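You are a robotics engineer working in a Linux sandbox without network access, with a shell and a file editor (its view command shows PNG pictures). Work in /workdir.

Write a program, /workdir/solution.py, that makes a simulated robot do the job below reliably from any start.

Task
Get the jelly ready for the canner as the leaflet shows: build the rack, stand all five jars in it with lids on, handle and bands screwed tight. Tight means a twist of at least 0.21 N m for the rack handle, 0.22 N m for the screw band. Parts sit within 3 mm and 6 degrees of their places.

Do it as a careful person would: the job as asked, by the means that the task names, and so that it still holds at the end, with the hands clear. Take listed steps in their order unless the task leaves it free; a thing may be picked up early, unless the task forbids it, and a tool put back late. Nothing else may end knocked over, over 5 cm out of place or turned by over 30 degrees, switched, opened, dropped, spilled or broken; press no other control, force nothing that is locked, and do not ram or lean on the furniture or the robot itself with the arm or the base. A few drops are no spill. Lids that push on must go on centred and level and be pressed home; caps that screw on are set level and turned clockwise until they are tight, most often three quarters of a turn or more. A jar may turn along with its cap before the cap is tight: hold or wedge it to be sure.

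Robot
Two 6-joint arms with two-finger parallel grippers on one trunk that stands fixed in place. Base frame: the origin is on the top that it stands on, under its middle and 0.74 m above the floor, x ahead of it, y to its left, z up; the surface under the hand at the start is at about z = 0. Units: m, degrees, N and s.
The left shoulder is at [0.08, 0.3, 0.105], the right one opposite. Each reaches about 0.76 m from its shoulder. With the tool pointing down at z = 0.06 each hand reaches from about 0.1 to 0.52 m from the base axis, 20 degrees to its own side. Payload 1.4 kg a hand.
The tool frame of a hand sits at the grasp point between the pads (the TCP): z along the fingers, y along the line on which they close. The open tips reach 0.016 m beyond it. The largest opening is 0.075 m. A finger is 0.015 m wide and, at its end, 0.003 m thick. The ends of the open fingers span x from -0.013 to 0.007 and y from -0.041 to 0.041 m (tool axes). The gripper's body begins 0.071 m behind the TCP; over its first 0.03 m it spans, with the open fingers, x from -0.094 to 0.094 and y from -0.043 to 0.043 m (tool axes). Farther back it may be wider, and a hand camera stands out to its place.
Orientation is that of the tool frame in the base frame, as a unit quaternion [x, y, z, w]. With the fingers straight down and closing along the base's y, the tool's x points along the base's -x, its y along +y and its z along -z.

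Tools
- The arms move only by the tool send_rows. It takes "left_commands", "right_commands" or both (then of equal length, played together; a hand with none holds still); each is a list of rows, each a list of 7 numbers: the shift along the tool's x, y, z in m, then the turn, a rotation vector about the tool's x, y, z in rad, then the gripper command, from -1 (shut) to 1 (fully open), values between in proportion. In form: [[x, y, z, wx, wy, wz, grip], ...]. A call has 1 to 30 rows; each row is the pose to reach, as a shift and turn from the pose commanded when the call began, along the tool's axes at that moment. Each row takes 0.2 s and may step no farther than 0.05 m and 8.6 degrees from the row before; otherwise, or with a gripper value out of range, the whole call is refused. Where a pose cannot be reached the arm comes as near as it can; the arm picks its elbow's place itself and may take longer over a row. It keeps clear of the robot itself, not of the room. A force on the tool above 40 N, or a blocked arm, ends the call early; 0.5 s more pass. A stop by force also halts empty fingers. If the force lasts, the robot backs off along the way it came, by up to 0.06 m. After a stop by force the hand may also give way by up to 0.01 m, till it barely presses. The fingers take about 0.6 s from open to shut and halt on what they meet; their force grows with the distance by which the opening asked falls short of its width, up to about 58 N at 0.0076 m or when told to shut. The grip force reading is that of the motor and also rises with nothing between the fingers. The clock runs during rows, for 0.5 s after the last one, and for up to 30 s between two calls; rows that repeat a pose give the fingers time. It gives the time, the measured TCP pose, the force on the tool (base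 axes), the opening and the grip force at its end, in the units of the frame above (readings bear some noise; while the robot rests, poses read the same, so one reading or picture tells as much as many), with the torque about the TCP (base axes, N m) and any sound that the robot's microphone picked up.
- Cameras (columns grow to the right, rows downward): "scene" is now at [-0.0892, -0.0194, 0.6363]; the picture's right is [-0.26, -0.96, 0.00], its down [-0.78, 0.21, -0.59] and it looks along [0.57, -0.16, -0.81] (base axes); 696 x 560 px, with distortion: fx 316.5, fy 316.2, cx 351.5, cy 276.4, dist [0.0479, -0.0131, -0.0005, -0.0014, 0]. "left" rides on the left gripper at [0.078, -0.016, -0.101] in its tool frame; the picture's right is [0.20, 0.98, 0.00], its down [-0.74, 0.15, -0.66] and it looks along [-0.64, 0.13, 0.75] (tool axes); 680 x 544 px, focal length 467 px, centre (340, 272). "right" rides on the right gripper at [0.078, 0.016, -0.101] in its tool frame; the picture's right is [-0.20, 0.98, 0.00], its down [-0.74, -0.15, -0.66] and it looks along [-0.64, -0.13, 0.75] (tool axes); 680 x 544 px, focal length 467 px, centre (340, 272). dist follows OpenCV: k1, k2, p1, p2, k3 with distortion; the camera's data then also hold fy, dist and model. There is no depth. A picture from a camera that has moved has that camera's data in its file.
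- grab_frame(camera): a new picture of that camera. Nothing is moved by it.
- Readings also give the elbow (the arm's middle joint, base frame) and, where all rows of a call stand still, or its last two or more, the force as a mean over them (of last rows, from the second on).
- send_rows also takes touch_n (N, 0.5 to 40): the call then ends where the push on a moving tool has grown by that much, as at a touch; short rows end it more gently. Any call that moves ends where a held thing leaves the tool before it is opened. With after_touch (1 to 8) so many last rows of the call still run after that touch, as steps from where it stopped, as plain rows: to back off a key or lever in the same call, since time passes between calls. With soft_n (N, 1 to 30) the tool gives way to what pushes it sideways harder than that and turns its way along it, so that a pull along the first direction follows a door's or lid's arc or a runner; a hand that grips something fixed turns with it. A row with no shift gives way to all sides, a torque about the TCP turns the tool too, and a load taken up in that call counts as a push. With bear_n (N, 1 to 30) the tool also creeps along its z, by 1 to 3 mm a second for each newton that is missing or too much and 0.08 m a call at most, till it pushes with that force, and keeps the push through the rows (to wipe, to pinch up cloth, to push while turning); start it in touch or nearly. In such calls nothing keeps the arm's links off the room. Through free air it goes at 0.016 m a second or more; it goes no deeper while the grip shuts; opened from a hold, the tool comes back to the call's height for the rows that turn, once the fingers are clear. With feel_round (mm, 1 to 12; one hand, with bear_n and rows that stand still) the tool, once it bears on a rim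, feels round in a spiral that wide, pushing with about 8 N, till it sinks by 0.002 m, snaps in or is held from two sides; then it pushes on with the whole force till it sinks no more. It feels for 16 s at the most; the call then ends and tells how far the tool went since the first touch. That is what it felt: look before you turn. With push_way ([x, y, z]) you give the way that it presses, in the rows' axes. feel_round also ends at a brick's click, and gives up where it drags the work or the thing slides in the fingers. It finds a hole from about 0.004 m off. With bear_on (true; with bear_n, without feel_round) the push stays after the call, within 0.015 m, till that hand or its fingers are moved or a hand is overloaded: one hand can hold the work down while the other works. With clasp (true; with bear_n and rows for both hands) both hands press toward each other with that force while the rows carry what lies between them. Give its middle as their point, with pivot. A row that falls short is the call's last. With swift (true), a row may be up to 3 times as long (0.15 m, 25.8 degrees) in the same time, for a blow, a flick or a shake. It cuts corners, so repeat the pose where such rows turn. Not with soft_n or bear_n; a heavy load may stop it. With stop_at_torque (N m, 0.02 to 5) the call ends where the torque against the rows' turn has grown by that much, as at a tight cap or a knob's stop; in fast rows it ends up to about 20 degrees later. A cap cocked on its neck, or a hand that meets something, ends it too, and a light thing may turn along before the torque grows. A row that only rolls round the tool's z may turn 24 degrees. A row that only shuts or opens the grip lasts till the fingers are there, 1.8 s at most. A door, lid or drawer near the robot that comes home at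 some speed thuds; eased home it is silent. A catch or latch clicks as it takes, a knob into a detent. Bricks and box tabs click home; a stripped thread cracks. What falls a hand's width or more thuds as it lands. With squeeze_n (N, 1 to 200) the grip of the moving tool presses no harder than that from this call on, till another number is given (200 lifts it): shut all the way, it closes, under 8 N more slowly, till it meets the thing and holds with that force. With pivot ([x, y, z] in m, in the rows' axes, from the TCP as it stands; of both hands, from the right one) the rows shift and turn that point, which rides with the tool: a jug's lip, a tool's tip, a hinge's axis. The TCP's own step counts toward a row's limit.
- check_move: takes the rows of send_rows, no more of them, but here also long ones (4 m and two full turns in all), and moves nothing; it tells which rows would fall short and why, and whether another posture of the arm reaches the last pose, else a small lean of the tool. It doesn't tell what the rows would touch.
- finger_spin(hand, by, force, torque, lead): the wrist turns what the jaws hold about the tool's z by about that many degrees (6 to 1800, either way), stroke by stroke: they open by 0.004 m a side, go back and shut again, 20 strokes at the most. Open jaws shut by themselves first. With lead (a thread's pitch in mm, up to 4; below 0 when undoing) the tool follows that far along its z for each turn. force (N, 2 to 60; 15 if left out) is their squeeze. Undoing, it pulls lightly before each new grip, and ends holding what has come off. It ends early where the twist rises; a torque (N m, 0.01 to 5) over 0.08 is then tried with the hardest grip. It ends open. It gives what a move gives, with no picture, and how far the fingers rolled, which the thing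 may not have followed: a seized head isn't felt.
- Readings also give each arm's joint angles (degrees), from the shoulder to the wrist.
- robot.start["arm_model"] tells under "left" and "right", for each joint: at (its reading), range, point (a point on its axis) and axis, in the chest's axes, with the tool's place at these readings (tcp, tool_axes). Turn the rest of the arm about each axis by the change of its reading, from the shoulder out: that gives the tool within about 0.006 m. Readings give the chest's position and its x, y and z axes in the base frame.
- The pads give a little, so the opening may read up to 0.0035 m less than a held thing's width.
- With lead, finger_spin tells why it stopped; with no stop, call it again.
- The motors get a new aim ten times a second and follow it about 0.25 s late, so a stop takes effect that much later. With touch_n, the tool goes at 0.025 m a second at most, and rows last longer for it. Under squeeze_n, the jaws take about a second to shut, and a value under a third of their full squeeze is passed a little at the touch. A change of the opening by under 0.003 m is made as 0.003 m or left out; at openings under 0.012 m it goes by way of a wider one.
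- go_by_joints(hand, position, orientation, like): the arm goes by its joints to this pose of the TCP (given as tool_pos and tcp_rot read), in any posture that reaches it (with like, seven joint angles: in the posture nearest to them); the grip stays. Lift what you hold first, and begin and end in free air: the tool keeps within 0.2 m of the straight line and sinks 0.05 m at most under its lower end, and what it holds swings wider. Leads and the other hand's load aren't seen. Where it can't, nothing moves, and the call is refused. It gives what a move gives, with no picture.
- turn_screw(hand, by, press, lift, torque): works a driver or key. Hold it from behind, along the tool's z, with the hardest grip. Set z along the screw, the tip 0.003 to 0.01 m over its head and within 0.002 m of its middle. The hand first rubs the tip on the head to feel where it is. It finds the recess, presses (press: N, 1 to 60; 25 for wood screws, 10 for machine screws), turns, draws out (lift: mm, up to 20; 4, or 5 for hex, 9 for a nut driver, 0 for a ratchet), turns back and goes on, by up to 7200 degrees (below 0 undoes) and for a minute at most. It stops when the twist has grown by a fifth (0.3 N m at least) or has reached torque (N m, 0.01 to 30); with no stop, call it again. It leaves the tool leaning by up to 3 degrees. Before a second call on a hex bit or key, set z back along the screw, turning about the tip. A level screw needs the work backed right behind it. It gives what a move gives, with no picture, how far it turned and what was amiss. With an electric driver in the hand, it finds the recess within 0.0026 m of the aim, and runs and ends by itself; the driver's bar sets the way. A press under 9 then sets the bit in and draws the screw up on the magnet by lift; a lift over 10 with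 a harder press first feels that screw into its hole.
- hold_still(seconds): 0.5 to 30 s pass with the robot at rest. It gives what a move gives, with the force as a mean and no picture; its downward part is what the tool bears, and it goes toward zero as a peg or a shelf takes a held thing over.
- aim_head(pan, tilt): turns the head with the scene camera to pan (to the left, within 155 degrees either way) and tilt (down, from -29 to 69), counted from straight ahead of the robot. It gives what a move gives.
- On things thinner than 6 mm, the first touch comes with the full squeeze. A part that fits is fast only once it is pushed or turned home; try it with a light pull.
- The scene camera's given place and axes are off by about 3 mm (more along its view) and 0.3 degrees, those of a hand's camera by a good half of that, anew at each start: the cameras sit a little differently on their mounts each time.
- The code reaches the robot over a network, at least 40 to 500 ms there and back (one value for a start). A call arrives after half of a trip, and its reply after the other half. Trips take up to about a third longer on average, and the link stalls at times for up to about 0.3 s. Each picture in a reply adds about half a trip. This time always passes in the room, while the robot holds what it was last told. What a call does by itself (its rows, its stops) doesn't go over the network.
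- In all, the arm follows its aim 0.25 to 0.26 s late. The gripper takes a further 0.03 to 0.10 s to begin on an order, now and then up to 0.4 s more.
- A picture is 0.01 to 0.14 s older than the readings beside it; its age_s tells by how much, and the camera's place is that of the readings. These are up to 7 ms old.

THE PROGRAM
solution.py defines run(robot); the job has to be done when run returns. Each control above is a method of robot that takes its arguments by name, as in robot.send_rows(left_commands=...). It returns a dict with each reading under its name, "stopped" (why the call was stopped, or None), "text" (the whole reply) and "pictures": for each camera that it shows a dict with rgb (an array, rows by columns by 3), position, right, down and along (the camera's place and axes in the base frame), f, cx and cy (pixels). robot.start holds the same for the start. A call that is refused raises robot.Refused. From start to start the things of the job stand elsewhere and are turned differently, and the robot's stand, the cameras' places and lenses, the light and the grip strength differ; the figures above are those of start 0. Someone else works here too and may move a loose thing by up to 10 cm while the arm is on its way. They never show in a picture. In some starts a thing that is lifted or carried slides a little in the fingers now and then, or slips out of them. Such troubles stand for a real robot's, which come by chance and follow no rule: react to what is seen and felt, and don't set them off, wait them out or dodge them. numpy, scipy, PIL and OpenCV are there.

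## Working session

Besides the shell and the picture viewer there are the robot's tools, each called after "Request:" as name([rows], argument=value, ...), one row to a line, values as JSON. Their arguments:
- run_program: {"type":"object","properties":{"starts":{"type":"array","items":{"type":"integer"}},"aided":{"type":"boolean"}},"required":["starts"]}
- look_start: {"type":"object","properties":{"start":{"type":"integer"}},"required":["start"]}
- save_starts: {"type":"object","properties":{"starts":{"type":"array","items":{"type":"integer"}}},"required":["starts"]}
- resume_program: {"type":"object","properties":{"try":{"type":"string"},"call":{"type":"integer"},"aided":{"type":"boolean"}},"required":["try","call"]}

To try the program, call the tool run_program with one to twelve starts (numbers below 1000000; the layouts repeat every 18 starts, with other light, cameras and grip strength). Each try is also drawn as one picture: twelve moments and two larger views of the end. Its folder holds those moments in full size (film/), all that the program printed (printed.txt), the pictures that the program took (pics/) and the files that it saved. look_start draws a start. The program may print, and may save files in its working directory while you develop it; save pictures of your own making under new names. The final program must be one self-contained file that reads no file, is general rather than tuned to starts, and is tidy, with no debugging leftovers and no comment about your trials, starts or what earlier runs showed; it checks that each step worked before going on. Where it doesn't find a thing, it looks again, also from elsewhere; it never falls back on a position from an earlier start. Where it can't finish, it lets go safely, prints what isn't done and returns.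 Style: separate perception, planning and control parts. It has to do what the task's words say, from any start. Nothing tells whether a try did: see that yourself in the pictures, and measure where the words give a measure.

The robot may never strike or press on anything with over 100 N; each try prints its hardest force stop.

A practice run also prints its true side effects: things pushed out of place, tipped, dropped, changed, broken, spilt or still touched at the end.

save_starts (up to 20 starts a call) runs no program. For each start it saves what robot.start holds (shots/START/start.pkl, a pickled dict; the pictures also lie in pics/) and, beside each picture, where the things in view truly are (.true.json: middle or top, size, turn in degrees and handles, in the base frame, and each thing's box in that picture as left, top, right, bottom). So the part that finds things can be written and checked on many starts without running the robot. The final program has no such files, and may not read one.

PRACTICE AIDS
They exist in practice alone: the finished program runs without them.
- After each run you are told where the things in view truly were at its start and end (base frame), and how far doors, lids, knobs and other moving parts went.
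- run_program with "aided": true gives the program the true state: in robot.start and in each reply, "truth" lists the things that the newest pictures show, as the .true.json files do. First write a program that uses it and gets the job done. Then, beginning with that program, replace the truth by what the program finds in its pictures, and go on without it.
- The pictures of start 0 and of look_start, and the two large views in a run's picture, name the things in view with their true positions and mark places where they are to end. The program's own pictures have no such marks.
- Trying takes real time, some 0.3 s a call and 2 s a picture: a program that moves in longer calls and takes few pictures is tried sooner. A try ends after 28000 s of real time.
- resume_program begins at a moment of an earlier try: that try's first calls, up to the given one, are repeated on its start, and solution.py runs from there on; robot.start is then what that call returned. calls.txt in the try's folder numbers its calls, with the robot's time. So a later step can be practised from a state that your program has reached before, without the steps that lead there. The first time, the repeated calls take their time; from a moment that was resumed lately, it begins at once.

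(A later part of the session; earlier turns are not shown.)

```bash
cd /workdir; cat dev/src/41_hand.py; cat tmp/lk.py
```

```text
# ---------------------------------------------------------------------------
# Control: what a hand can do with a part
# ---------------------------------------------------------------------------

HARDEST_GRIP = 60
HANDLE_TWIST, BAND_TWIST = 0.3, 0.43    # N m as felt, well over what counts as tight

# How a part is offered to its place, try by try: tipped by so many degrees, nearer to the camera and aside in mm.
PLAIN_OFFERS = ((0, 0, 0), (0, 0, 0), (0, 0.8, 0), (0, -0.8, 0), (0, 0, 0.8), (0, 0, -0.8), (0, 1.5, 0), (0, -1.5, 0))
OFFERS = {LID: ((0, 0, 0), (0, 0, 1.2), (0, 0, -1.2), (0, 0, 0)),
          BAND: ((6, 0.7, 0), (0, 0, 0), (10, 1, 0), (6, 1.2, 0), (0, 0.5, 0), (6, 0.3, 0), (0, -0.5, 0), (10, 0.4, 0),
                 (6, 0.7, 0.6), (6, 0.7, -0.6), (6, -0.2, 0), (10, 1.6, 0))}


class Hand(Arm):
    def __init__(self, link, side, world):
        super().__init__(link, side)
        self.world = world
        self.cargo, self.grip = None, None    # the part that it holds, in tool axes, and how

    @property
    def foot(self):
        return self.cargo.frame[:3, 3]

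    @property
    def carried(self):
        return self.tool @ self.cargo.frame

    @property
    def ahead(self):
        """The level direction that leads away from the camera."""
        return unit(np.cross(self.tool[:3, 1], UP))

    @property
    def lean(self):
        """The angle in degrees that the hand makes with its cargo's axis."""
        return np.degrees(np.arctan2(-self.cargo.frame[0, 2], -self.cargo.frame[2, 2]))

    @property
    def mover(self):
        return Mover(self.model, self.grip.width if self.cargo else self.opening, self.cargo)

    def holds(self, grip):
        return abs(self.width + 0.001 - grip.width) < 0.0035

    # Getting about

    def go(self, tool, room=None):
        """Goes to a pose by a free route."""
        corners = self.mover.route(self.tool, tool, room or Room(self.world.columns()))
        if corners is None:
            raise Setback(f'the {self.side} arm finds no free way')
        note('go', legs=[round(100 * span(a, b)) for a, b in zip(corners, corners[1:])], to=tool)  #dev
        for a, b in zip(corners, corners[1:]):
            self.drive(a, b, span(a, b) / (0.032 if self.cargo else 0.042))
            if np.abs(self.q - b).max() > 0.04:
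                note('ASTRAY', by=np.degrees(self.q - b))  #dev
                self.reset_aim()
                self.drive(self.q, b, 2)

    def park(self):
        if travel(self.tool, parked(self.side)) > 0.08:
            self.go(parked(self.side))

    def retreat(self, far=0.035):
        """Draws the fingers back along their length, as far as the arm can."""
        for tool in (backed(self.tool, far * share) for share in (1, 0.7, 0.4)):
            if self.model.joints(tool, 0) is not None:
                return self.move(tool)

    # Taking up and setting down

    def close_on(self, part, grip, tool, squeeze):
        """Goes the last of the way and grips. Returns the part's pose in tool axes."""
        for _ in range(2):
            self.move(tool, 0.01)
            if np.linalg.norm(gap(self.tool, tool)[:3]) < 0.002:
                break
        if travel(self.tool, tool) > 0.015:
            raise Setback(f"the hand doesn't get to the {part.kind.name}")
        before = self.tool  #dev
        with suppress(Setback):
            self.shut(squeeze)
        note('shut', width=self.width * 1e3, miss=gap(tool, before), moved=gap(before, self.tool))  #dev
        if not self.holds(grip):
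            raise Setback(f'the fingers missed the {part.kind.name}')
        held = inverse(self.tool) @ part.frame
        return shifted(held, -apply(held, grip.height * UP) * (0, 1, 0))

    def seize(self, part, grip, tool):
        """Makes a part its cargo. A lid has to lie at the very tips, or they would land on the jar before it does."""
        held = self.close_on(part, grip, tool, grip.squeeze)
        if part.kind is LID and (too_deep := grip.depth - held[2, 3]) > 0.0016:
            self.open(grip.width + 0.008)
            held = self.close_on(part, grip, backed(tool, too_deep / 3), grip.squeeze)
        self.cargo, self.grip, self.load = Part(part.kind, held), grip, part.kind.weight

    def take(self, part, grip, tool, backs=(APPROACH, APPROACH / 2)):
        """Comes up to a part, looking at it from these distances, and grips it."""
        self.opening = grip.opening
        self.go(backed(tool, backs[0]))
        for count in range(5):
            before, seen = part.frame, locate(self.look(), self.world, part, 0.008 if count else 0.02)
            if seen is None:
                self.world.lose(part)
                raise Setback(f'the {part.kind.name} is not where it was')
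            part.frame, part.sure, tool = seen, True, seen @ inverse(before) @ tool
            if seen[:3, 2] @ before[:3, 2] < 0.85 or part.kind is LID and seen[2, 3] < before[2, 3] - 0.006:
                raise Setback(f'the {part.kind.name} lies otherwise than it seemed to')
            if count >= len(backs) - 1 and distance(*(apply(f, grip.height * UP) for f in (before, seen))) < 0.004:
                break
            room = Room(self.world.columns(part))
            if part in self.world.loose and self.mover.crowding(backed(tool, 0, 0.004), room)[0] > 1:
                better = stance(self.model, part.kind, grip, Spot(seen, empty=False), inverse(seen) @ tool, room)[1]
                tool = tool if better is None else better
            self.go(backed(tool, backs[min(count + 1, len(backs) - 1)]))
        try:
            self.seize(part, grip, tool)
        except Setback:
            part.misses += 1
            if part.misses % 3 == 0:
                self.world.lose(part)
            raise
        self.world.take(part)

    def lift(self):
        """Raises the cargo from where it stood or lay, and clear of the stud or the rings if that was in the rack."""
        if self.world.in_rack(self.carried[:3, 3]):
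            self.move(backed(self.tool, 0, max(self.cargo.kind.entry + HOVER - self.carried[2, 3], 0.01)), 0.008)
        else:
            self.move(lifted(self.carried, self.tool), 0.012)

    def rise_to(self, height):
        self.move(self.model.tool(self.landing(self.q, self.foot, height)), 0.006)

    def see_cargo(self):
        """Looks how the cargo sits in the fingers. Returns the view with the cargo masked, or None if that's hidden."""
        view = self.look()
        if not self.holds(self.grip):
            raise Setback(f'the {self.cargo.kind.name} has slipped')
        hide_nearer(view, [part for part in self.world.racked() if part.kind is HANDLE], self.carried[:3, 3])
        if (held := locate_in_hand(view, self.tool, self.cargo, self.grip)) is None:
            return None
        self.cargo.frame = held
        hide_part(view, Part(self.cargo.kind, self.carried))
        return view

    def over(self, frame, height):
        """The tool's pose from which the shoulder alone would lower the cargo by this height into that pose."""
        q = self.model.joints(frame @ inverse(self.cargo.frame), 0)
        if q is None:
            raise Setback(f'the place for the {self.cargo.kind.name} is out of reach')
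        return self.model.tool(self.landing(q, self.foot, frame[2, 3] + height))

    def facing(self, spot, room):
        """The pose that the cargo is to take at a spot: that way round which suits the arm."""
        tool = stance(self.model, self.cargo.kind, self.grip, spot, inverse(self.cargo.frame), room)[1]
        if tool is None:
            raise Setback(f'no room to put the {self.cargo.kind.name} down')
        return tool @ self.cargo.frame

    def let_go(self):
        self.cargo, self.load = None, 0.0
        self.press(0)
        self.open(self.grip.opening)
        self.retreat()

    def set_down(self, spot):
        """Brings the cargo to a resting spot and lowers it till it stands."""
        kind, frame = self.cargo.kind, self.facing(spot, Room(self.world.columns()))
        self.go(self.over(frame, 0.025))
        self.see_cargo()
        self.move(self.over(frame, HOVER))
        self.lower(self.foot, frame[2, 3] - 0.008)
        note('set down', at=self.carried, truth=(kind, frame))  #dev
        self.world.loose.append(Part(kind, shifted(frame, -spot.above * UP), sure=not spot.above))
        self.let_go()

    def abandon(self):
        """Lowers the cargo onto whatever is below it and lets go."""
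        with suppress(Setback):
            self.lower(self.foot, -0.005, touch_n=6)
        self.world.drop(Part(self.cargo.kind, self.carried))
        self.let_go()

    # Putting into the rack

    def aim_at(self, place, spin):
        """Hovers with the cargo till it and its place show in line. Returns its entry pose and the last view."""
        world, kind = self.world, self.cargo.kind
        rise, hover = pose(place=(kind.entry - kind.seat) * UP), HOVER + 0.012 * (kind is BAND)
        entry = world.rack @ world.seat(kind, place) @ rise @ spin
        for count in range(5):
            tool = self.over(entry, hover)
            if travel(self.tool, tool) > 0.03:
                self.go(tool)
            else:
                self.move(tool)
            if (view := self.see_cargo()) is None or (seat := locate_seat(view, world, kind, place)) is None:
                hover += 0.005
                continue
            entry = levelled(seat @ rise) @ spin
            miss = gap(self.model.tool(self.landing(self.q, self.foot, entry[2, 3])) @ self.cargo.frame, entry)
            note('aim', miss=miss)  #dev
            if count > 2 or np.linalg.norm(miss[:3]) < 0.0025 and np.linalg.norm(miss[3:]) < 0.03:
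                return entry, view
        raise Setback(f"the {kind.name} or its place doesn't show")

    def feel_down(self, entry, depth):
        """Lowers the cargo through its entry pose, by that depth at most. Returns how far it has gone in."""
        self.trim(self.foot, entry[:3, 3], self.cargo.kind.slack)
        sunk = entry[2, 3] - self.lower(self.foot, entry[2, 3] - depth)
        note('lowered', sunk=1e3 * sunk, off=1e3 * (self.carried - entry)[:2, 3], truth=(self.cargo.kind, entry))  #dev
        return sunk

    def slide_in(self, entry):
        """Lowers the cargo onto the stud or into its ring. Returns whether it went all the way."""
        depth = self.cargo.kind.entry - self.cargo.kind.seat
        if self.feel_down(entry, 0.01) < 0.005:
            return False
        self.move(shifted(entry, -depth * UP) @ inverse(self.cargo.frame), 0.006)
        self.press(3)
        note('slid', above=1e3 * (self.carried[2, 3] - entry[2, 3] + depth))  #dev
        if self.carried[2, 3] < entry[2, 3] - depth + 0.0035:
            return True
        self.move(backed(entry @ inverse(self.cargo.frame), 0, 0.005), 0.006)
        return False

    def lay_on(self, entry):
        """Lowers the lid till it, or a fingertip beside it, is on the jar's rim. Returns whether that is so."""
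        return self.feel_down(entry, 0.006) > -0.0042

    def start_on(self, entry):
        """Sets the handle on the stud and gives it a first turn. Returns whether it stands on the thread."""
        self.feel_down(entry, 0.009)
        self.turn(entry, -FIRST_TURN, push=-5 * UP)
        self.press(1)
        rack = None if (view := self.see_cargo()) is None else locate_rack(view, self.world)
        stud = entry[:3, 3] if rack is None else apply(rack, STUD_TOP * UP)
        note('turned on', foot=(self.carried[:3, 3] - stud) * 1e3, truth=(HANDLE, entry))  #dev
        if distance(self.carried[:3, 3], stud) < 0.00135:
            return True
        self.turn(entry, FIRST_TURN + 0.1, push=0 * UP)
        return False

    def tilt_on(self, entry):
        """Lowers the band over its lid, near side first if it is tipped. Returns whether it has sunk onto the thread."""
        tipped_over = np.hypot(*entry[:2, 2]) > 0.05
        if self.feel_down(entry, 0.005) > (-0.0015 if tipped_over else 0.0015):
            level = shifted(levelled(self.carried, entry[2, 3] - 0.0085), 0.0005 * tipped_over * self.ahead)
            self.pass_through([blend(self.tool, level @ inverse(self.cargo.frame), k / 6) for k in range(1, 7)])
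        self.press(3)
        self.see_cargo()
        note('tilted on', foot=1e3 * (self.carried - entry)[:3, 3], truth=(BAND, entry))  #dev
        return self.carried[2, 3] < entry[2, 3] - 0.003

    def jar_follows(self, place):
        """Raises the band a little. If its jar comes along, it stands that back and returns True."""
        low = self.carried[2, 3]
        self.rise_to(low + 0.016)
        if (view := self.see_cargo()) is None or not hangs_on(view, self.world, self.carried, place):
            return False
        self.lower(self.foot, low - 0.003)
        return True

    def offer(self, place, spin):
        """One try at getting the cargo into its place. Returns whether it is in; if not, it hovers over it again."""
        kind = self.cargo.kind
        entry, view = self.aim_at(place, spin)
        if (beneath := {HANDLE: DIVIDER, BAND: LID}.get(kind)) and shows_amiss(view, self.world, beneath, place):
            self.rise_to(self.carried[2, 3] + 0.008)
            if (view := self.see_cargo()) is not None and shows_amiss(view, self.world, beneath, place):
                self.world.unseat(beneath, place)
                raise Setback(f"the {beneath.name} doesn't sit well")
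        if {HANDLE: self.start_on, LID: self.lay_on, BAND: self.tilt_on}.get(kind, self.slide_in)(entry):
            return True
        if kind is BAND:
            return self.jar_follows(place)
        self.rise_to(self.carried[2, 3] + 0.012)
        return False

    def put_in(self, place, room):
        """Brings the cargo to its place in the rack and lets go once it sits there."""
        world, kind = self.world, self.cargo.kind
        seat = world.rack @ world.seat(kind, place)
        frame = self.facing(Spot(seat, place), room)
        across = unit((frame @ inverse(self.cargo.frame))[:3, 1] * (1, 1, 0))
        for tilt, nearer, aside in OFFERS.get(kind, PLAIN_OFFERS):
            shift = (aside * across - nearer * np.cross(across, UP)) / 1000
            offered = pose(rot(-np.radians(tilt) * across) @ frame[:3, :3], frame[:3, 3] + shift)
            if self.offer(place, inverse(seat) @ offered):
                world.put(kind, place)
                return self.let_go()
            if not kind.seat_leans[0] - 5 < self.lean < kind.seat_leans[1] + 5:
                raise Setback(f'the {kind.name} has swivelled in the fingers')
        raise Setback(f"the {kind.name} doesn't go into its place")

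    # Screwing

    def sight(self, part, place):
        """Looks where a part in the rack stands now. Returns whether it shows."""
        if (seen := locate_racked(self.look(), self.world, part.kind.shape, part.frame, place)) is not None:
            part.frame = pose(part.frame[:3, :3], seen[:3, 3])
        return seen is not None

    def stroke(self, part, hold, halts, push):
        """Grips a part in the rack and turns it clockwise, halting at these angles to feel the twist.

        Lets go and returns True as soon as that has been high twice; else it turns back for the next stroke."""
        grip, made, high = part.kind.grips[0], 0, 0
        self.close_on(part, grip, part.frame @ hold, HARDEST_GRIP)
        start = self.tool
        for angle in halts:
            self.turn(part.frame, made - angle, turned(start, part.frame, -made), -push * UP)
            made, high = angle, (high + 1) * (self.twist_about(part.frame) > HANDLE_TWIST)
            note('stroke', deg=np.degrees(made), z=part.frame[2, 3] * 1e3, twist=self.twist_about(part.frame), force=self.force, truth=(part.kind, part.frame), truth2=('plate', part.frame))  #dev
            if high == 2:
                break
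        self.press(0)
        self.open(grip.width + TURNING_PLAY)
        if high < 2:
            self.turn(part.frame, made, backed(turned(part.frame @ hold, part.frame, -made), 0.008))
        return high == 2

    def wring(self, holder):
        """Turns the band of a jar whose glass the other hand holds, by one stroke. Returns whether both feel it tight."""
        start, jar = self.tool, self.carried
        idle = np.array([hand.twist_about(jar) for hand in (self, holder)])
        with suppress(Setback):
            for angle in np.linspace(0, TWIST, 9)[1:]:
                self.pass_through([turned(start, jar, -angle)], 0 * UP)
                felt = np.abs([hand.twist_about(jar) for hand in (self, holder)] - idle)
                note('wring', deg=np.degrees(angle), felt=felt, idle=idle, force=np.r_[self.force, holder.force], w=1e3 * np.array([self.width, holder.width]), truth=(BAND, jar), truth2=(JAR, jar))  #dev
                if felt.mean() > BAND_TWIST and felt.min() > BAND_TWIST / 2 or felt[0] > 2 * BAND_TWIST:
                    return True
        return False

    def grip_afresh(self, holder, jar, hold):
        """Lets the other hand bear the jar, turns back, and takes its band again with this pose in its frame."""
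        self.press(0)
        self.load = 0.0
        self.open(self.grip.width + TURNING_PLAY)
        self.move(backed(jar.frame @ hold, 0.006))
        if (seen := locate_carried(self.look(), holder, jar.frame)) is not None:
            jar.frame = seen
        self.seize(jar, self.grip, jar.frame @ hold)
exec(open('/workdir/dev/lib.py').read())
for s in ('112','114','117'):
    log,P=load('044_start'+s); e=P[30]; m=model_of(e,'right'); w=world_of(e); room=Room(w.columns())
    for t in lookouts(m):
        v=t@m.mount; p=apply(inverse(v),[.13,-.40,0.007]); q=m.joints(t)
        print(s,(t[:3,3]*1e3).round(),Mover(m,.075).crowding(t,room)[0],round(1e3*leeway('right',q-m.offset)),(p[:2]/p[2]*467+(340,272)).round())
```

```bash
cd /workdir; cat dev/src/30_room.py; cat dev/lib.py; cat tmp/v2.py; cat tmp/sub.py
```

```text
# ---------------------------------------------------------------------------
# Planning: free space and routes through it
# ---------------------------------------------------------------------------

def box_points(low, high, step=0.009):
    """Points on the faces of a box."""
    ticks = [np.linspace(a, b, int(abs(b - a) / step) + 2) for a, b in zip(low, high)]
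    points = np.stack(np.meshgrid(*ticks), -1).reshape(-1, 3)
    return points[np.any((points == low) | (points == high), axis=1)]


def tube_points(a, b, radius, step=0.02):
    """Points on the wall of a tube from a to b."""
    middles, ways = along_line(a, b, int(np.linalg.norm(np.subtract(b, a)) / step) + 2)
    across = np.linalg.svd(ways[:1])[2][1:]
    return (middles[:, None] + radius * ring(10)[0][:, :2] @ across).reshape(-1, 3)


@cache
def hand_points(side, width):
    """Points on the hand's skin, in tool axes."""
    pieces = [box_points(PALM.min(0), PALM.max(0), 0.012),
              apply(camera_mount(side), box_points((-0.0115, -0.0115, -0.023), (0.0115, 0.0115, 0))),
              tube_points((0.08, 0, -0.11), (-0.02, 0, -0.114), 0.007, 0.012),
              tube_points((-0.044, 0, -0.086), (-0.044, 0, -0.2), 0.031), tube_points((-0.08, 0, -0.086), (-0.08, 0, -0.11), 0.018)]
    for z in np.linspace(0.0155, -0.066, 16):
        low, high, thick = (np.interp(-z, -FINGER_LEVELS[:, 0], FINGER_LEVELS[:, k]) for k in (1, 2, 3))
        for y in (width / 2, width / 2 + thick):
            line = np.linspace((low, y, z), (high, y, z), int((high - low) / 0.008) + 2)
            pieces += [line, line * (1, -1, 1)]
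    return np.vstack(pieces)


COLUMN = tube_points((0, 0, 0), (0, 0, 0.14), 0.055)
UPPER_ARM = tube_points((0.02, 0, 0.09), (0.02, 0, 0.39), 0.05)
FOREARM = np.vstack([tube_points((0.06, 0, 0.425), (0.28, 0, 0.429), 0.04),
                     tube_points((0.02, -0.05, 0.369), (0.02, 0.05, 0.369), 0.05)])
WRIST = np.vstack([tube_points((0.24, 0, 0.355), (0.37, 0, 0.355), 0.034),
                   tube_points((0.265, -0.045, 0.429), (0.265, 0.045, 0.429), 0.036)])


LEEWAYS = np.array([0.025, 0.018, 0.011, 0])    # that count like the margins of a room
CHANCE = np.random.default_rng(0)
LEVERS = np.array([0.35, 0.35, 0.3, 0.22, 0.2, 0.1])    # m that the hand moves for a radian of each joint
REACH_MARKS = np.array([(0, 0, 0.02), (0.1, 0, -0.1), (-0.1, 0.05, -0.06), (-0.1, -0.05, -0.06)])


def travel(a, b):
    """How far the hand's outermost corners move from one pose to another."""
    return np.linalg.norm(apply(a, REACH_MARKS) - apply(b, REACH_MARKS), axis=1).max()


def backed(tool, back, up=0.0):
    return shifted(tool, up * UP - back * tool[:3, 2])


@cache
def palm_points(side):
    """Points on the hand behind its fingers, in tool axes."""
    points = hand_points(side, 0.056)
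    return points[points[:, 2] < -0.045][::2]


def box_distance(points, low, high):
    return np.linalg.norm(points - np.clip(points, low, high), axis=1).min()


def leeway(side, read):
    """How much nearer to the arms' feet and upper arms a hand could at best come before the robot halts it."""
    links = link_frames(side, read)
    points = np.vstack([apply(links[5] @ pose(TOOL_DOWN, HOME_TCP), palm_points(side)), apply(links[3], WRIST)])
    uppers = apply(inverse(links[1]), points) - (0.02, 0, 0), points - BASES[opposite(side)]
    return min(*(box_distance(upper, (0, 0, 0.1), (0, 0, 0.37)) - 0.045 for upper in uppers),
               *(box_distance(points - base, (0, -0.05, 0), (0, 0.05, 0.07)) - 0.052 for base in BASES.values()))


class Room:
    """The height of whatever stands on each spot of the table, with everything grown by several margins."""

    MARGINS = (0.014, 0.008, 0.003, 0.0)
    CELL = 0.002
    CORNER = np.array([-0.5, -0.9])
    SHAPE = np.array([900, 650])

    def __init__(self, columns, bodies=None):
        """A column is a ground outline, a radius round that and a height. Bodies are points on the other arm."""
        self.bodies = None if bodies is None else cKDTree(bodies)
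        self.tops = np.empty((len(self.MARGINS), *self.SHAPE), np.float32)
        for top, margin in zip(self.tops, self.MARGINS):
            top[:] = 0.3 * margin
            for outline, radius, height in sorted(columns, key=lambda column: column[2]):
                cells = np.round((np.reshape(outline, (-1, 3))[:, :2] - self.CORNER) / self.CELL * 8).astype(np.int32)
                level = height + margin * (1 if height > 0.02 else 0.3)
                cv2.fillConvexPoly(top, cells, level, shift=3)
                cv2.polylines(top, [cells[np.r_[:len(cells), 0]]], False, level,
                              max(1, round(2 * (radius + margin) / self.CELL)), shift=3)

    def cells(self, points):
        cells = ((points[..., :2] - self.CORNER) / self.CELL + 0.5).astype(int)
        return np.clip(cells[..., 1], 0, self.SHAPE[0] - 1), np.clip(cells[..., 0], 0, self.SHAPE[1] - 1)

    def crowding(self, points):
        """How many of the margins these points break."""
        rows, columns = self.cells(points)
        broken = int(np.sum(np.any(points[:, 2] <= self.tops[:, rows, columns], axis=1)))
        if self.bodies is not None and broken < len(self.MARGINS):
            nearest = self.bodies.query(points[::2], distance_upper_bound=0.03)[0].min()
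            broken = max(broken, int(np.sum(nearest < np.add(self.MARGINS, 0.008))))
        return broken


class Mover:
    """An arm with a certain opening and cargo (a part in tool axes), for asking where it may be."""

    def __init__(self, model, width, cargo=None, looking=False):
        """If it is looking, the line from its camera to the fingers has to be free, too."""
        self.model, self.side, self.cargo = model, model.side, cargo
        self.points = hand_points(self.side, round(width, 3))
        if looking:
            self.points = np.vstack([self.points, np.linspace(model.mount[:3, 3], (0, 0, 0.03), 21)[1:13]])
        if cargo:
            self.points = np.vstack([self.points, hull_points(cargo.kind, cargo.frame)])

    def body(self, tool, q):
        links = self.model.links(q)
        return np.vstack([apply(tool, self.points), apply(links[2], FOREARM), apply(links[3], WRIST)])

    def crowding(self, tool, room, margin=0.03):
        """How many of the room's margins the arm breaks in this pose, and its joints; infinitely many out of reach."""
        if (q := self.model.joints(tool, margin)) is None:
            return np.inf, None
        broken = room.crowding(self.body(tool, q))
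        if broken < len(room.MARGINS) and min(distance(tool[:3, 3], base) for base in BASES.values()) < 0.28:
            broken = max(broken, int(np.sum(leeway(self.side, q - self.model.offset) < LEEWAYS)))
        return broken, q

    def cleared(self, tool, room):
        """This pose, or the first one above it that is free if the arm seems to touch something there."""
        poses = (backed(tool, 0, rise) for rise in np.arange(0, 0.06, 0.01))
        return next((raised for raised in poses if self.crowding(raised, room, -0.1)[0] < len(room.MARGINS)), tool)

    def route(self, start, goal, room):
        """A free way between two poses, as wide of things as may be: the joints at its corners, or None."""
        out = self.cleared(start, room)
        ends = [(end, *self.crowding(end, room, -0.1)) for end in (out, goal)]
        if any(q is None for _, _, q in ends):
            return None
        lowest = min(start[2, 3], goal[2, 3], 0.08) - 0.012
        steepest = self.cargo and max(map(self.tilt, (start, goal)))

        def fits(q):
            tool = self.model.tool(q)
            if tool[2, 3] < lowest or self.cargo and self.tilt(tool) > steepest + sway * self.cargo.kind.tilt:
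                return False
            crowding, solved = self.crowding(tool, room, -0.1)
            allowed = max(usual, *(min(tight, 3) - int(travel(tool, end) / 0.03) for end, tight, _ in ends))
            return crowding <= allowed and abs(solved[0] - q[0]) < 0.01 and self.wrist_radius(tool) > 0.04

        limits = JOINT_LOW + self.model.offset + 0.05, JOINT_HIGH + self.model.offset - 0.05
        for usual, sway, tries in ((0, 1, 200), (0, 2.5, 200), (1, 2.5, 250), (2, 3, 1200)):
            if corners := find_way(ends[0][2], ends[1][2], limits, fits, tries):
                rise = [self.crowding(start, room, -0.1)[1]] if out[2, 3] > start[2, 3] else []
                return rise + straighten(corners, fits)
        return None

    def tilt(self, tool):
        return np.arccos(np.clip((tool @ self.cargo.frame)[2, 2], -1, 1))

    def wrist_radius(self, tool):
        return distance(apply(tool, WRIST_CENTRE), BASES[self.side])


def span(a, b):
    """About how far the hand moves between two joint positions."""
    return np.linalg.norm((b - a) * LEVERS, axis=-1)


def steps(a, b):
    return np.linspace(a, b, int(span(a, b) / 0.008) + 2)[1:]


def is_free(a, b, fits):
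    path = steps(a, b)
    return all(fits(path[k]) for k in sorted(range(len(path) - 1), key=lambda k: -(k + 1 & ~k)))


def find_way(start, goal, limits, fits, tries):
    """Grows a tree of free straight moves from either end, toward random aims and each other, till they meet."""
    if is_free(start, goal, fits):
        return [start, goal]
    trees = [[start]], [[goal]]
    for count in range(tries):
        aim = np.clip(start + (goal - start) * CHANCE.uniform(-0.2, 1.2, 6) + CHANCE.normal(0, 0.3, 6), *limits)
        chains = {}
        for end in (count % 2, 1 - count % 2):
            chain = trees[end][span(np.array([chain[-1] for chain in trees[end]]), aim).argmin()]
            if reached := list(itertools.takewhile(fits, steps(chain[-1], aim))):
                trees[end].extend(chain + [q] for q in reached[::-4])
                chain = chain + reached[-1:]
            chains[end], aim = chain, chain[-1]
        if span(chains[0][-1], chains[1][-1]) < 1e-6:
            return chains[0] + chains[1][-2::-1]
    return None


def straighten(corners, fits):
    """Shortens a way by going, from either end in turn, straight to the farthest point that can be reached."""
    for _ in range(4 if len(corners) > 2 else 0):
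        points = [corners[0], *itertools.chain(*(steps(a, b)[::-3][::-1] for a, b in zip(corners, corners[1:])))]
        reached = [0]
        while (here := reached[-1]) < len(points) - 1:
            farther = range(len(points) - 1, here + 1, -1)
            reached.append(next((k for k in farther if is_free(points[here], points[k], fits)), here + 1))
        corners = [points[k] for k in reached[::-1]]
    return corners


import sys, glob, os, pickle, cv2, numpy as np
np.set_printoptions(precision=3,suppress=True,linewidth=190)
exec(''.join(open(f).read() for f in sorted(glob.glob('/workdir/dev/src/*.py'))))
def load(run):
    run=sorted(glob.glob(f'/workdir/runs/{run}*'))[0]
    log=pickle.load(open(run+'/log.pkl','rb'))
    fs=sorted([f for f in glob.glob(f'{run}/pics/*.png') if not os.path.basename(f).startswith('000_')],key=lambda f:int(os.path.basename(f).split('_')[0]))
    pics=[e for e in log if 'pic' in e]
    fs=fs[len(fs)-len(pics):]
    for e,f in zip(pics,fs):
        e['cam']=list(e['pic'])[0]; e['p']=e['pic'][e['cam']]; e['file']=f
    return log,[None]+pics
def picture(e): return dict(e['p'],rgb=cv2.imread(e['file'])[:,:,::-1].copy())
def view_of(e):
    v=View(picture(e),e['state'][e['cam']]['cam'] if e['cam']!='scene' and 'state' in e else None)
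    return v
def grid(ims,cols,out):
    ims=list(ims)
    while len(ims)%cols: ims.append(np.zeros_like(ims[0]))
    cv2.imwrite(f'/workdir/tmp/{out}.png',np.vstack([np.hstack(ims[i:i+cols]) for i in range(0,len(ims),cols)])[:,:,::-1])
def show(v,items,Z=3,S=110,c=None,asp=.7):
    P=[trace(v,sh,F)[1] for sh,F in items]; c=np.vstack(P).mean(0).round() if c is None else np.array(c)
    im=cv2.warpAffine(v.rgb,np.array([[Z,0,-Z*(c[0]-S)+(Z-1)/2],[0,Z,-Z*(c[1]-S*asp)+(Z-1)/2]],float),(int(2*S*Z),int(2*asp*S*Z)),flags=cv2.INTER_CUBIC)
    for px,col in zip(P,((0,0,255),(0,255,0),(255,0,255),(0,255,255))*9):
        for p in px: cv2.circle(im,tuple(((p-(c-(S,S*asp)))*Z+(Z-1)/2).round().astype(int)),2 if Z>2 else 1,col,-1)
    return im
def hview(e):
    v=view_of(e); st=e['state'][e['cam']]; hide_hand(v,st['tool'],st['width']); return v,st['tool']
def world_of(e):
    w=World(); d=e['world']; K={k.name:k for k in KINDS+(SEALED_JAR,)}
    w.mats,w.leaflet,w.rack,w.cloth,w.pucks=d['mats'],d['leaflet'],d['rack'],d['cloth'],d['pucks']
    w.loose=[Part(K[n],F,s) for n,F,s in d['loose']]; w.ghosts=[Part(K[n],F,s) for n,F,s in d['ghosts']]
    w.placed={(K[n],p):F for (n,p),F in d['placed'].items()}; w.tight={(K[n],p) for n,p in d['tight']}; w.sealed=d.get('sealed',set()); w.upset={K[n] for n in d.get('upset',())}
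    return w
def note(*a,**k): pass
def loose_of(w,kind,near=None):
    ps=[p for p in w.loose if p.kind is kind]
    return ps[0] if near is None else min(ps,key=lambda p:distance(p.middle,near))
def tru(e,name): return [(t['centre'],t['yaw'],t['tilt']) for t in e['truth'] if name in t['name']]
def model_of(e,side):
    st=e['state'][side]; vals=np.r_[st['values'],np.zeros(21)][:21]; vals[6:12]=0
    m=ArmModel(side,inverse(st['tool'])@st['cam'],np.radians([0,25,-14.5,-10.3,0,0]),vals)
    m.stand=st['tool']@inverse(forward(side,st['q']))
    return m
exec(open('/workdir/dev/lib.py').read())
ims=[]
for a in sys.argv[2:]:
    r,n=a.split(':'); log,P=load(f'{sys.argv[1]}_start{r}'); im=cv2.resize(picture(P[int(n)])['rgb'],(476,381),interpolation=cv2.INTER_AREA); cv2.putText(im,a,(5,20),0,.7,(255,255,0),2); ims.append(im)
grid(ims,3 if len(ims)!=4 else 2,'o')
def sub(f,a,b,n=1):
    p='/workdir/dev/src/'+f.replace('.py','')+'.py' if not f.startswith('/') else f; s=open(p).read(); assert s.count(a)>=1,(f,a); open(p,'w').write(s.replace(a,b) if n==0 else s.replace(a,b,n))
def between(f,a,b,new):
    p='/workdir/dev/src/'+f.replace('.py','')+'.py' if not f.startswith('/') else f; s=open(p).read(); i=s.index(a); j=s.index(b,i+1) if b else len(s); open(p,'w').write(s[:i]+new+s[j:])
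```

```bash
cd /workdir; cat dev/src/10_kin.py dev/src/24_survey.py
```

```text
# ---------------------------------------------------------------------------
# Geometry and the arms' kinematics
# ---------------------------------------------------------------------------

UP = np.array([0.0, 0.0, 1.0])
SIDES = ('left', 'right')
BASES = {'left': np.array([0.06, 0.3, 0.0]), 'right': np.array([0.06, -0.3, 0.0])}
TOOL_DOWN = np.diag([-1.0, 1.0, -1.0])
JOINT_AXES = np.array([[0, 0, 1], [0, 1, 0], [0, 1, 0], [0, 1, 0], [-1, 0, 0], [0, 0, -1]], float)
JOINT_POINTS = np.array([[0, 0, 0], [0.02, 0, 0.105], [0.02, 0, 0.369],
                         [0.265, 0, 0.429], [0.265, 0, 0.355], [0.265, 0, 0.355]])
FULL_OPENING = 0.075
HOME_TCP = np.array([0.221, 0, 0.1887])
WRIST_CENTRE = np.array([-0.044, 0, -0.1663])    # in tool axes
JOINT_LOW = np.radians([-148, -88, -55, -178, -88, -118])
JOINT_HIGH = np.radians([148, 118, 85, -2, 88, 118])
LINK_MASSES = ((1, 1.47, (0.02, 0, 0.24)), (2, 1.0, (0.14, 0, 0.42)), (3, 0.47, (0.29, 0, 0.39)),
               (4, 0.4, (0.265, 0, 0.34)), (5, 0.75, (0.255, 0, 0.28)))


def opposite(side):
    return SIDES[side == 'left']


def unit(v):
    return np.asarray(v, float) / np.linalg.norm(v)


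def distance(a, b):
    """The distance between two points as seen from above."""
    return np.hypot(a[0] - b[0], a[1] - b[1])


def bearing(v):
    return np.arctan2(v[1], v[0])


def heading(angle):
    return np.array([np.cos(angle), np.sin(angle), 0.0])


def rot(vector):
    return cv2.Rodrigues(np.asarray(vector, float))[0]


def rotvec(matrix):
    return Rotation.from_matrix(matrix).as_rotvec()


def pose(turn=None, place=(0, 0, 0)):
    matrix = np.eye(4)
    if turn is not None:
        matrix[:3, :3] = turn
    matrix[:3, 3] = place
    return matrix


def inverse(frame):
    return pose(frame[:3, :3].T, -frame[:3, :3].T @ frame[:3, 3])


def apply(frame, points):
    return np.asarray(points, float) @ frame[:3, :3].T + frame[:3, 3]


def shifted(frame, shift):
    return pose(frame[:3, :3], frame[:3, 3] + shift)


def nudge(six):
    return pose(rot(six[3:6]), six[:3])


def gap(a, b):
    """Shift and turn, in base axes, that take frame a to frame b."""
    return np.r_[b[:3, 3] - a[:3, 3], rotvec(b[:3, :3] @ a[:3, :3].T)]


def blend(a, b, part):
    step = gap(a, b) * part
    return pose(rot(step[3:]) @ a[:3, :3], a[:3, 3] + step[:3])


def nearest_rotation(columns):
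    u, _, v = np.linalg.svd(np.column_stack(columns))
    return u @ v


def link_frames(side, q, stand=np.eye(4)):
    frame, frames = stand @ pose(place=BASES[side]), []
    for axis, point, angle in zip(JOINT_AXES, JOINT_POINTS, q):
        turn = rot(axis * angle)
        frame = frame @ pose(turn, point - turn @ point)
        frames.append(frame)
    return frames


def forward(side, q, stand=np.eye(4)):
    return link_frames(side, q, stand)[-1] @ pose(TOOL_DOWN, HOME_TCP)


def joint_lines(frames):
    axes = np.array([f[:3, :3] @ axis for f, axis in zip(frames, JOINT_AXES)])
    points = np.array([apply(f, point) for f, point in zip(frames, JOINT_POINTS)])
    return axes, points


def jacobian(side, q):
    frames = link_frames(side, q)
    axes, points = joint_lines(frames)
    return np.vstack([np.cross(axes, apply(frames[-1], HOME_TCP) - points).T, axes.T])


def gravity_torques(q):
    frames = link_frames('left', q)
    axes, points = joint_lines(frames)
    torques = np.zeros(6)
    for link, mass, centre in LINK_MASSES:
        arm = apply(frames[link], centre) - points
        torques[:link + 1] += 9.81 * mass * (axes[:, 1] * arm[:, 0] - axes[:, 0] * arm[:, 1])[:link + 1]
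    return torques


def solve_joints(side, tool):
    """The joint angles that give this tool pose, or None beyond the arm's length."""
    wrist = apply(tool, WRIST_CENTRE) - BASES[side]
    swing = bearing(wrist)
    m = rot((0, 0, -swing)) @ tool[:3, :3] @ TOOL_DOWN
    pitch = np.arctan2(m[0, 2], m[2, 2])
    out = np.hypot(wrist[0], wrist[1]) + 0.074 * np.sin(pitch) - 0.02
    high = wrist[2] + 0.074 * np.cos(pitch) - 0.105
    upper, fore = 0.264, np.hypot(0.245, 0.06)
    cosine = (out ** 2 + high ** 2 - upper ** 2 - fore ** 2) / (2 * upper * fore)
    if abs(cosine) > 1:
        return None
    bend = np.arccos(cosine)
    shoulder = np.arctan2(out, high) - np.arctan2(fore * np.sin(bend), upper + fore * cosine)
    elbow = bend - np.arctan2(0.245, 0.06)
    return np.array([swing, shoulder, elbow, pitch - shoulder - elbow,
                     np.arcsin(np.clip(m[1, 2], -1, 1)), -np.arctan2(m[1, 0], m[1, 1])])


def shoulder_lever(side, q, point):
    """How far a point sinks for each radian that the shoulder turns."""
    return (point - BASES[side]) @ heading(q[0]) - JOINT_POINTS[1, 0]


def tool_pose(place, yaw, lean=0.0):
    """Fingers down with the camera looking along yaw, then tipped that way by lean."""
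    return pose(rot((0, 0, yaw)) @ rot((0, -lean, 0)) @ TOOL_DOWN, place)


def camera_mount(side):
    s = 1 if side == 'right' else -1
    turn = nearest_rotation([(-0.203 * s, 0.9792, 0), (-0.7385, -0.1535 * s, -0.6567),
                             (-0.643, -0.133 * s, 0.7542)])
    return pose(turn, (0.0778, 0.0161 * s, -0.1013))


# ---------------------------------------------------------------------------
# Perception: the table as the head camera shows it
# ---------------------------------------------------------------------------

# Log ratios of red and of blue to green, counted from those of the table's wood.
COLOURS = {'wood': (0.02, 0), 'mat': (-0.51, 0.16), 'steel': (-0.29, 0.36), 'jelly': (0.18, 0.3),
           'knob': (0.72, 0.28), 'gold': (-0.14, -0.25), 'cloth': (-0.8, 0.45)}
MAT_TOP = 0.008
MAT_CORNERS = np.array([(-0.15, -0.136, 0), (0.15, -0.136, 0), (0.15, 0.136, 0), (-0.15, 0.136, 0)])
STRIP_CORNERS = np.array([(-0.15, 0.185, 0), (0.17, 0.185, 0), (0.17, 0.4, 0), (-0.15, 0.4, 0)])    # from a mat's middle
LEAFLET_CORNERS = np.array([(0.13, 0.209, 0.22), (0, 0.209, 0.003), (0, -0.209, 0.003), (0.13, -0.209, 0.22)])
MAT = Lines((MAT_CORNERS[k - 1], MAT_CORNERS[k], 40) for k in range(4))
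LEAFLET = Lines((LEAFLET_CORNERS[k], LEAFLET_CORNERS[k + 1], 40) for k in range(3))
LEVEL = np.array([0.01, 0.01, 1e-4, 1e-4, 1e-4, 0.04])    # spread of a thing that can only slide and turn


class Overview:
    """A picture from the head, redrawn as plans of the table: one for each colour and height."""

    CELL = 0.0025
    GRID = np.stack(np.meshgrid(np.arange(-0.04, 0.72, CELL), np.arange(-0.85, 0.85, CELL), [0.0], indexing='ij'),
                    -1)[:, :, 0]

    def __init__(self, view):
        self.view = view
        tones = np.log(cv2.GaussianBlur(view.rgb.astype(np.float32), (0, 0), 0.6) + 4)
        chroma = tones[..., [0, 2]] - tones[..., 1:2]
        pixels = view.project(self.GRID[:240:4, 140:-140:4])
        table = sample(chroma, pixels)[view.shows(pixels)]
        wood = table[(table[:, 0] > 0.15) & (table[:, 1] < -0.15)]
        chroma -= np.median(wood, 0) if len(wood) > 20 else (0.3, -0.42)
        likeness = np.array([np.exp(-np.sum((chroma - c) ** 2, -1) / 0.03) for c in COLOURS.values()], np.float32)
        self.shares = dict(zip(COLOURS, likeness / (likeness.sum(0) + 1e-3)))
        self.shares['red'] = self.shares['jelly'] + self.shares['knob']
        self.pixels = lru_cache(4)(lambda height: view.project(Overview.GRID + height * UP).astype(np.float32))

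    def plan(self, colour, height, unseen=0.0):
        """How much of a colour shows at each spot of that height."""
        pixels = self.pixels(round(height, 3))
        return np.where(self.view.shows(pixels), sample(self.shares[colour], pixels), np.float32(unseen))

    def patch(self, colour, height, length, width, ahead=0.0):
        """A colour's mean share in a rectangle round each spot, or round a spot that lies farther ahead."""
        mean = cv2.blur(self.plan(colour, height, unseen=0.4), (round(width / self.CELL), round(length / self.CELL)))
        return np.roll(mean, -round(ahead / self.CELL), 0)

    def peaks(self, score, apart, count):
        """The cells of the highest scores that are not too near each other."""
        size = 2 * round(apart / self.CELL) + 1
        cells = np.argwhere((score == cv2.dilate(score, np.ones((size, size), np.uint8))) & (score > 0.01))
        return [tuple(cell) for cell in cells[np.argsort(-score[tuple(cells.T)])[:count]]]

    def best_fits(self, shape, score, height, count):
        fits = [fit_outline(self.view, shape, [pose(place=self.GRID[cell] + height * UP)], LEVEL, 0.01)
                for cell in self.peaks(score, 0.08, count)]
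        return [frame for frame, fit in sorted(fits, key=second, reverse=True) if fit > 0.35]

    def find_mats(self):
        score = self.patch('mat', MAT_TOP, 0.3, 0.27) - self.patch('mat', MAT_TOP, 0.34, 0.31)
        return self.best_fits(MAT, score * (score > 0.06), MAT_TOP, 2)

    def find_leaflet(self):
        score = (self.patch('steel', 0.017, 0.02, 0.42, 0.01) - self.patch('steel', 0, 0.02, 0.42, -0.01)
                 - 0.6 * self.patch('steel', 0.017, 0.02, 0.48, 0.01))
        score[-20:] = 0
        return self.best_fits(LEAFLET, score, 0, 1)

    def find_plate(self):
        score = self.patch('steel', PLATE_TOP, 0.17, 0.17) - 1.3 * self.patch('steel', PLATE_TOP, 0.27, 0.27)
        return self.best_fits(PLATE, score, 0, 3)[:1]

    def candidates(self, kind, rests, zone, count):
        """Poses within the zone at which a kind's marks show best, each with how well they do."""
        @cache
        def contrast(colour, height, size):
            plan = self.plan(colour, height)
            near, far = (cv2.GaussianBlur(plan, (0, 0), sigma / self.CELL) for sigma in (0.7 * size, 2.5 * size))
            return near - 1.2 * far

        def score(rest):
            by_colour = {}
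            for colour, point, size in kind.marks:
                x, y, z = apply(rest, point)
                plan, cells = contrast(colour, round(z + MAT_TOP / 2, 3), size), np.rint(np.divide((x, y), self.CELL))
                by_colour.setdefault(colour, []).append(np.roll(plan, -cells.astype(int), (0, 1)))
            means = np.maximum([np.mean(plans, 0) for plans in by_colour.values()], 0)
            return means.prod(0) ** (1 / len(means)) * zone

        best, which = np.zeros(zone.shape), np.zeros(zone.shape, int)
        for k, scores in enumerate(map(score, rests)):
            best, which = np.maximum(best, scores), np.where(scores > best, k, which)
        return [(shifted(rests[which[cell]], self.GRID[cell]), best[cell]) for cell in self.peaks(best, 0.03, count)]


def hide_robot(view, arms):
    """Masks the mast, the arms and the plates that they stand on."""
    view.hide(tube_points((0, 0, -0.02), (0, 0, 0.06), 0.06))
    view.hide(tube_points((0, 0, 0), (-0.12, 0, 0.45), 0.028))
    for arm in arms:
        view.hide(BASES[arm.side] + box_points((-0.04, -0.105, 0), (0.04, 0.105, 0.01), 1))
        for link, points in zip(arm.model.links(arm.q), (COLUMN, UPPER_ARM, FOREARM, WRIST)):
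            view.hide(apply(link, points))
        view.hide(apply(arm.tool, hand_points(arm.side, FULL_OPENING)))
```

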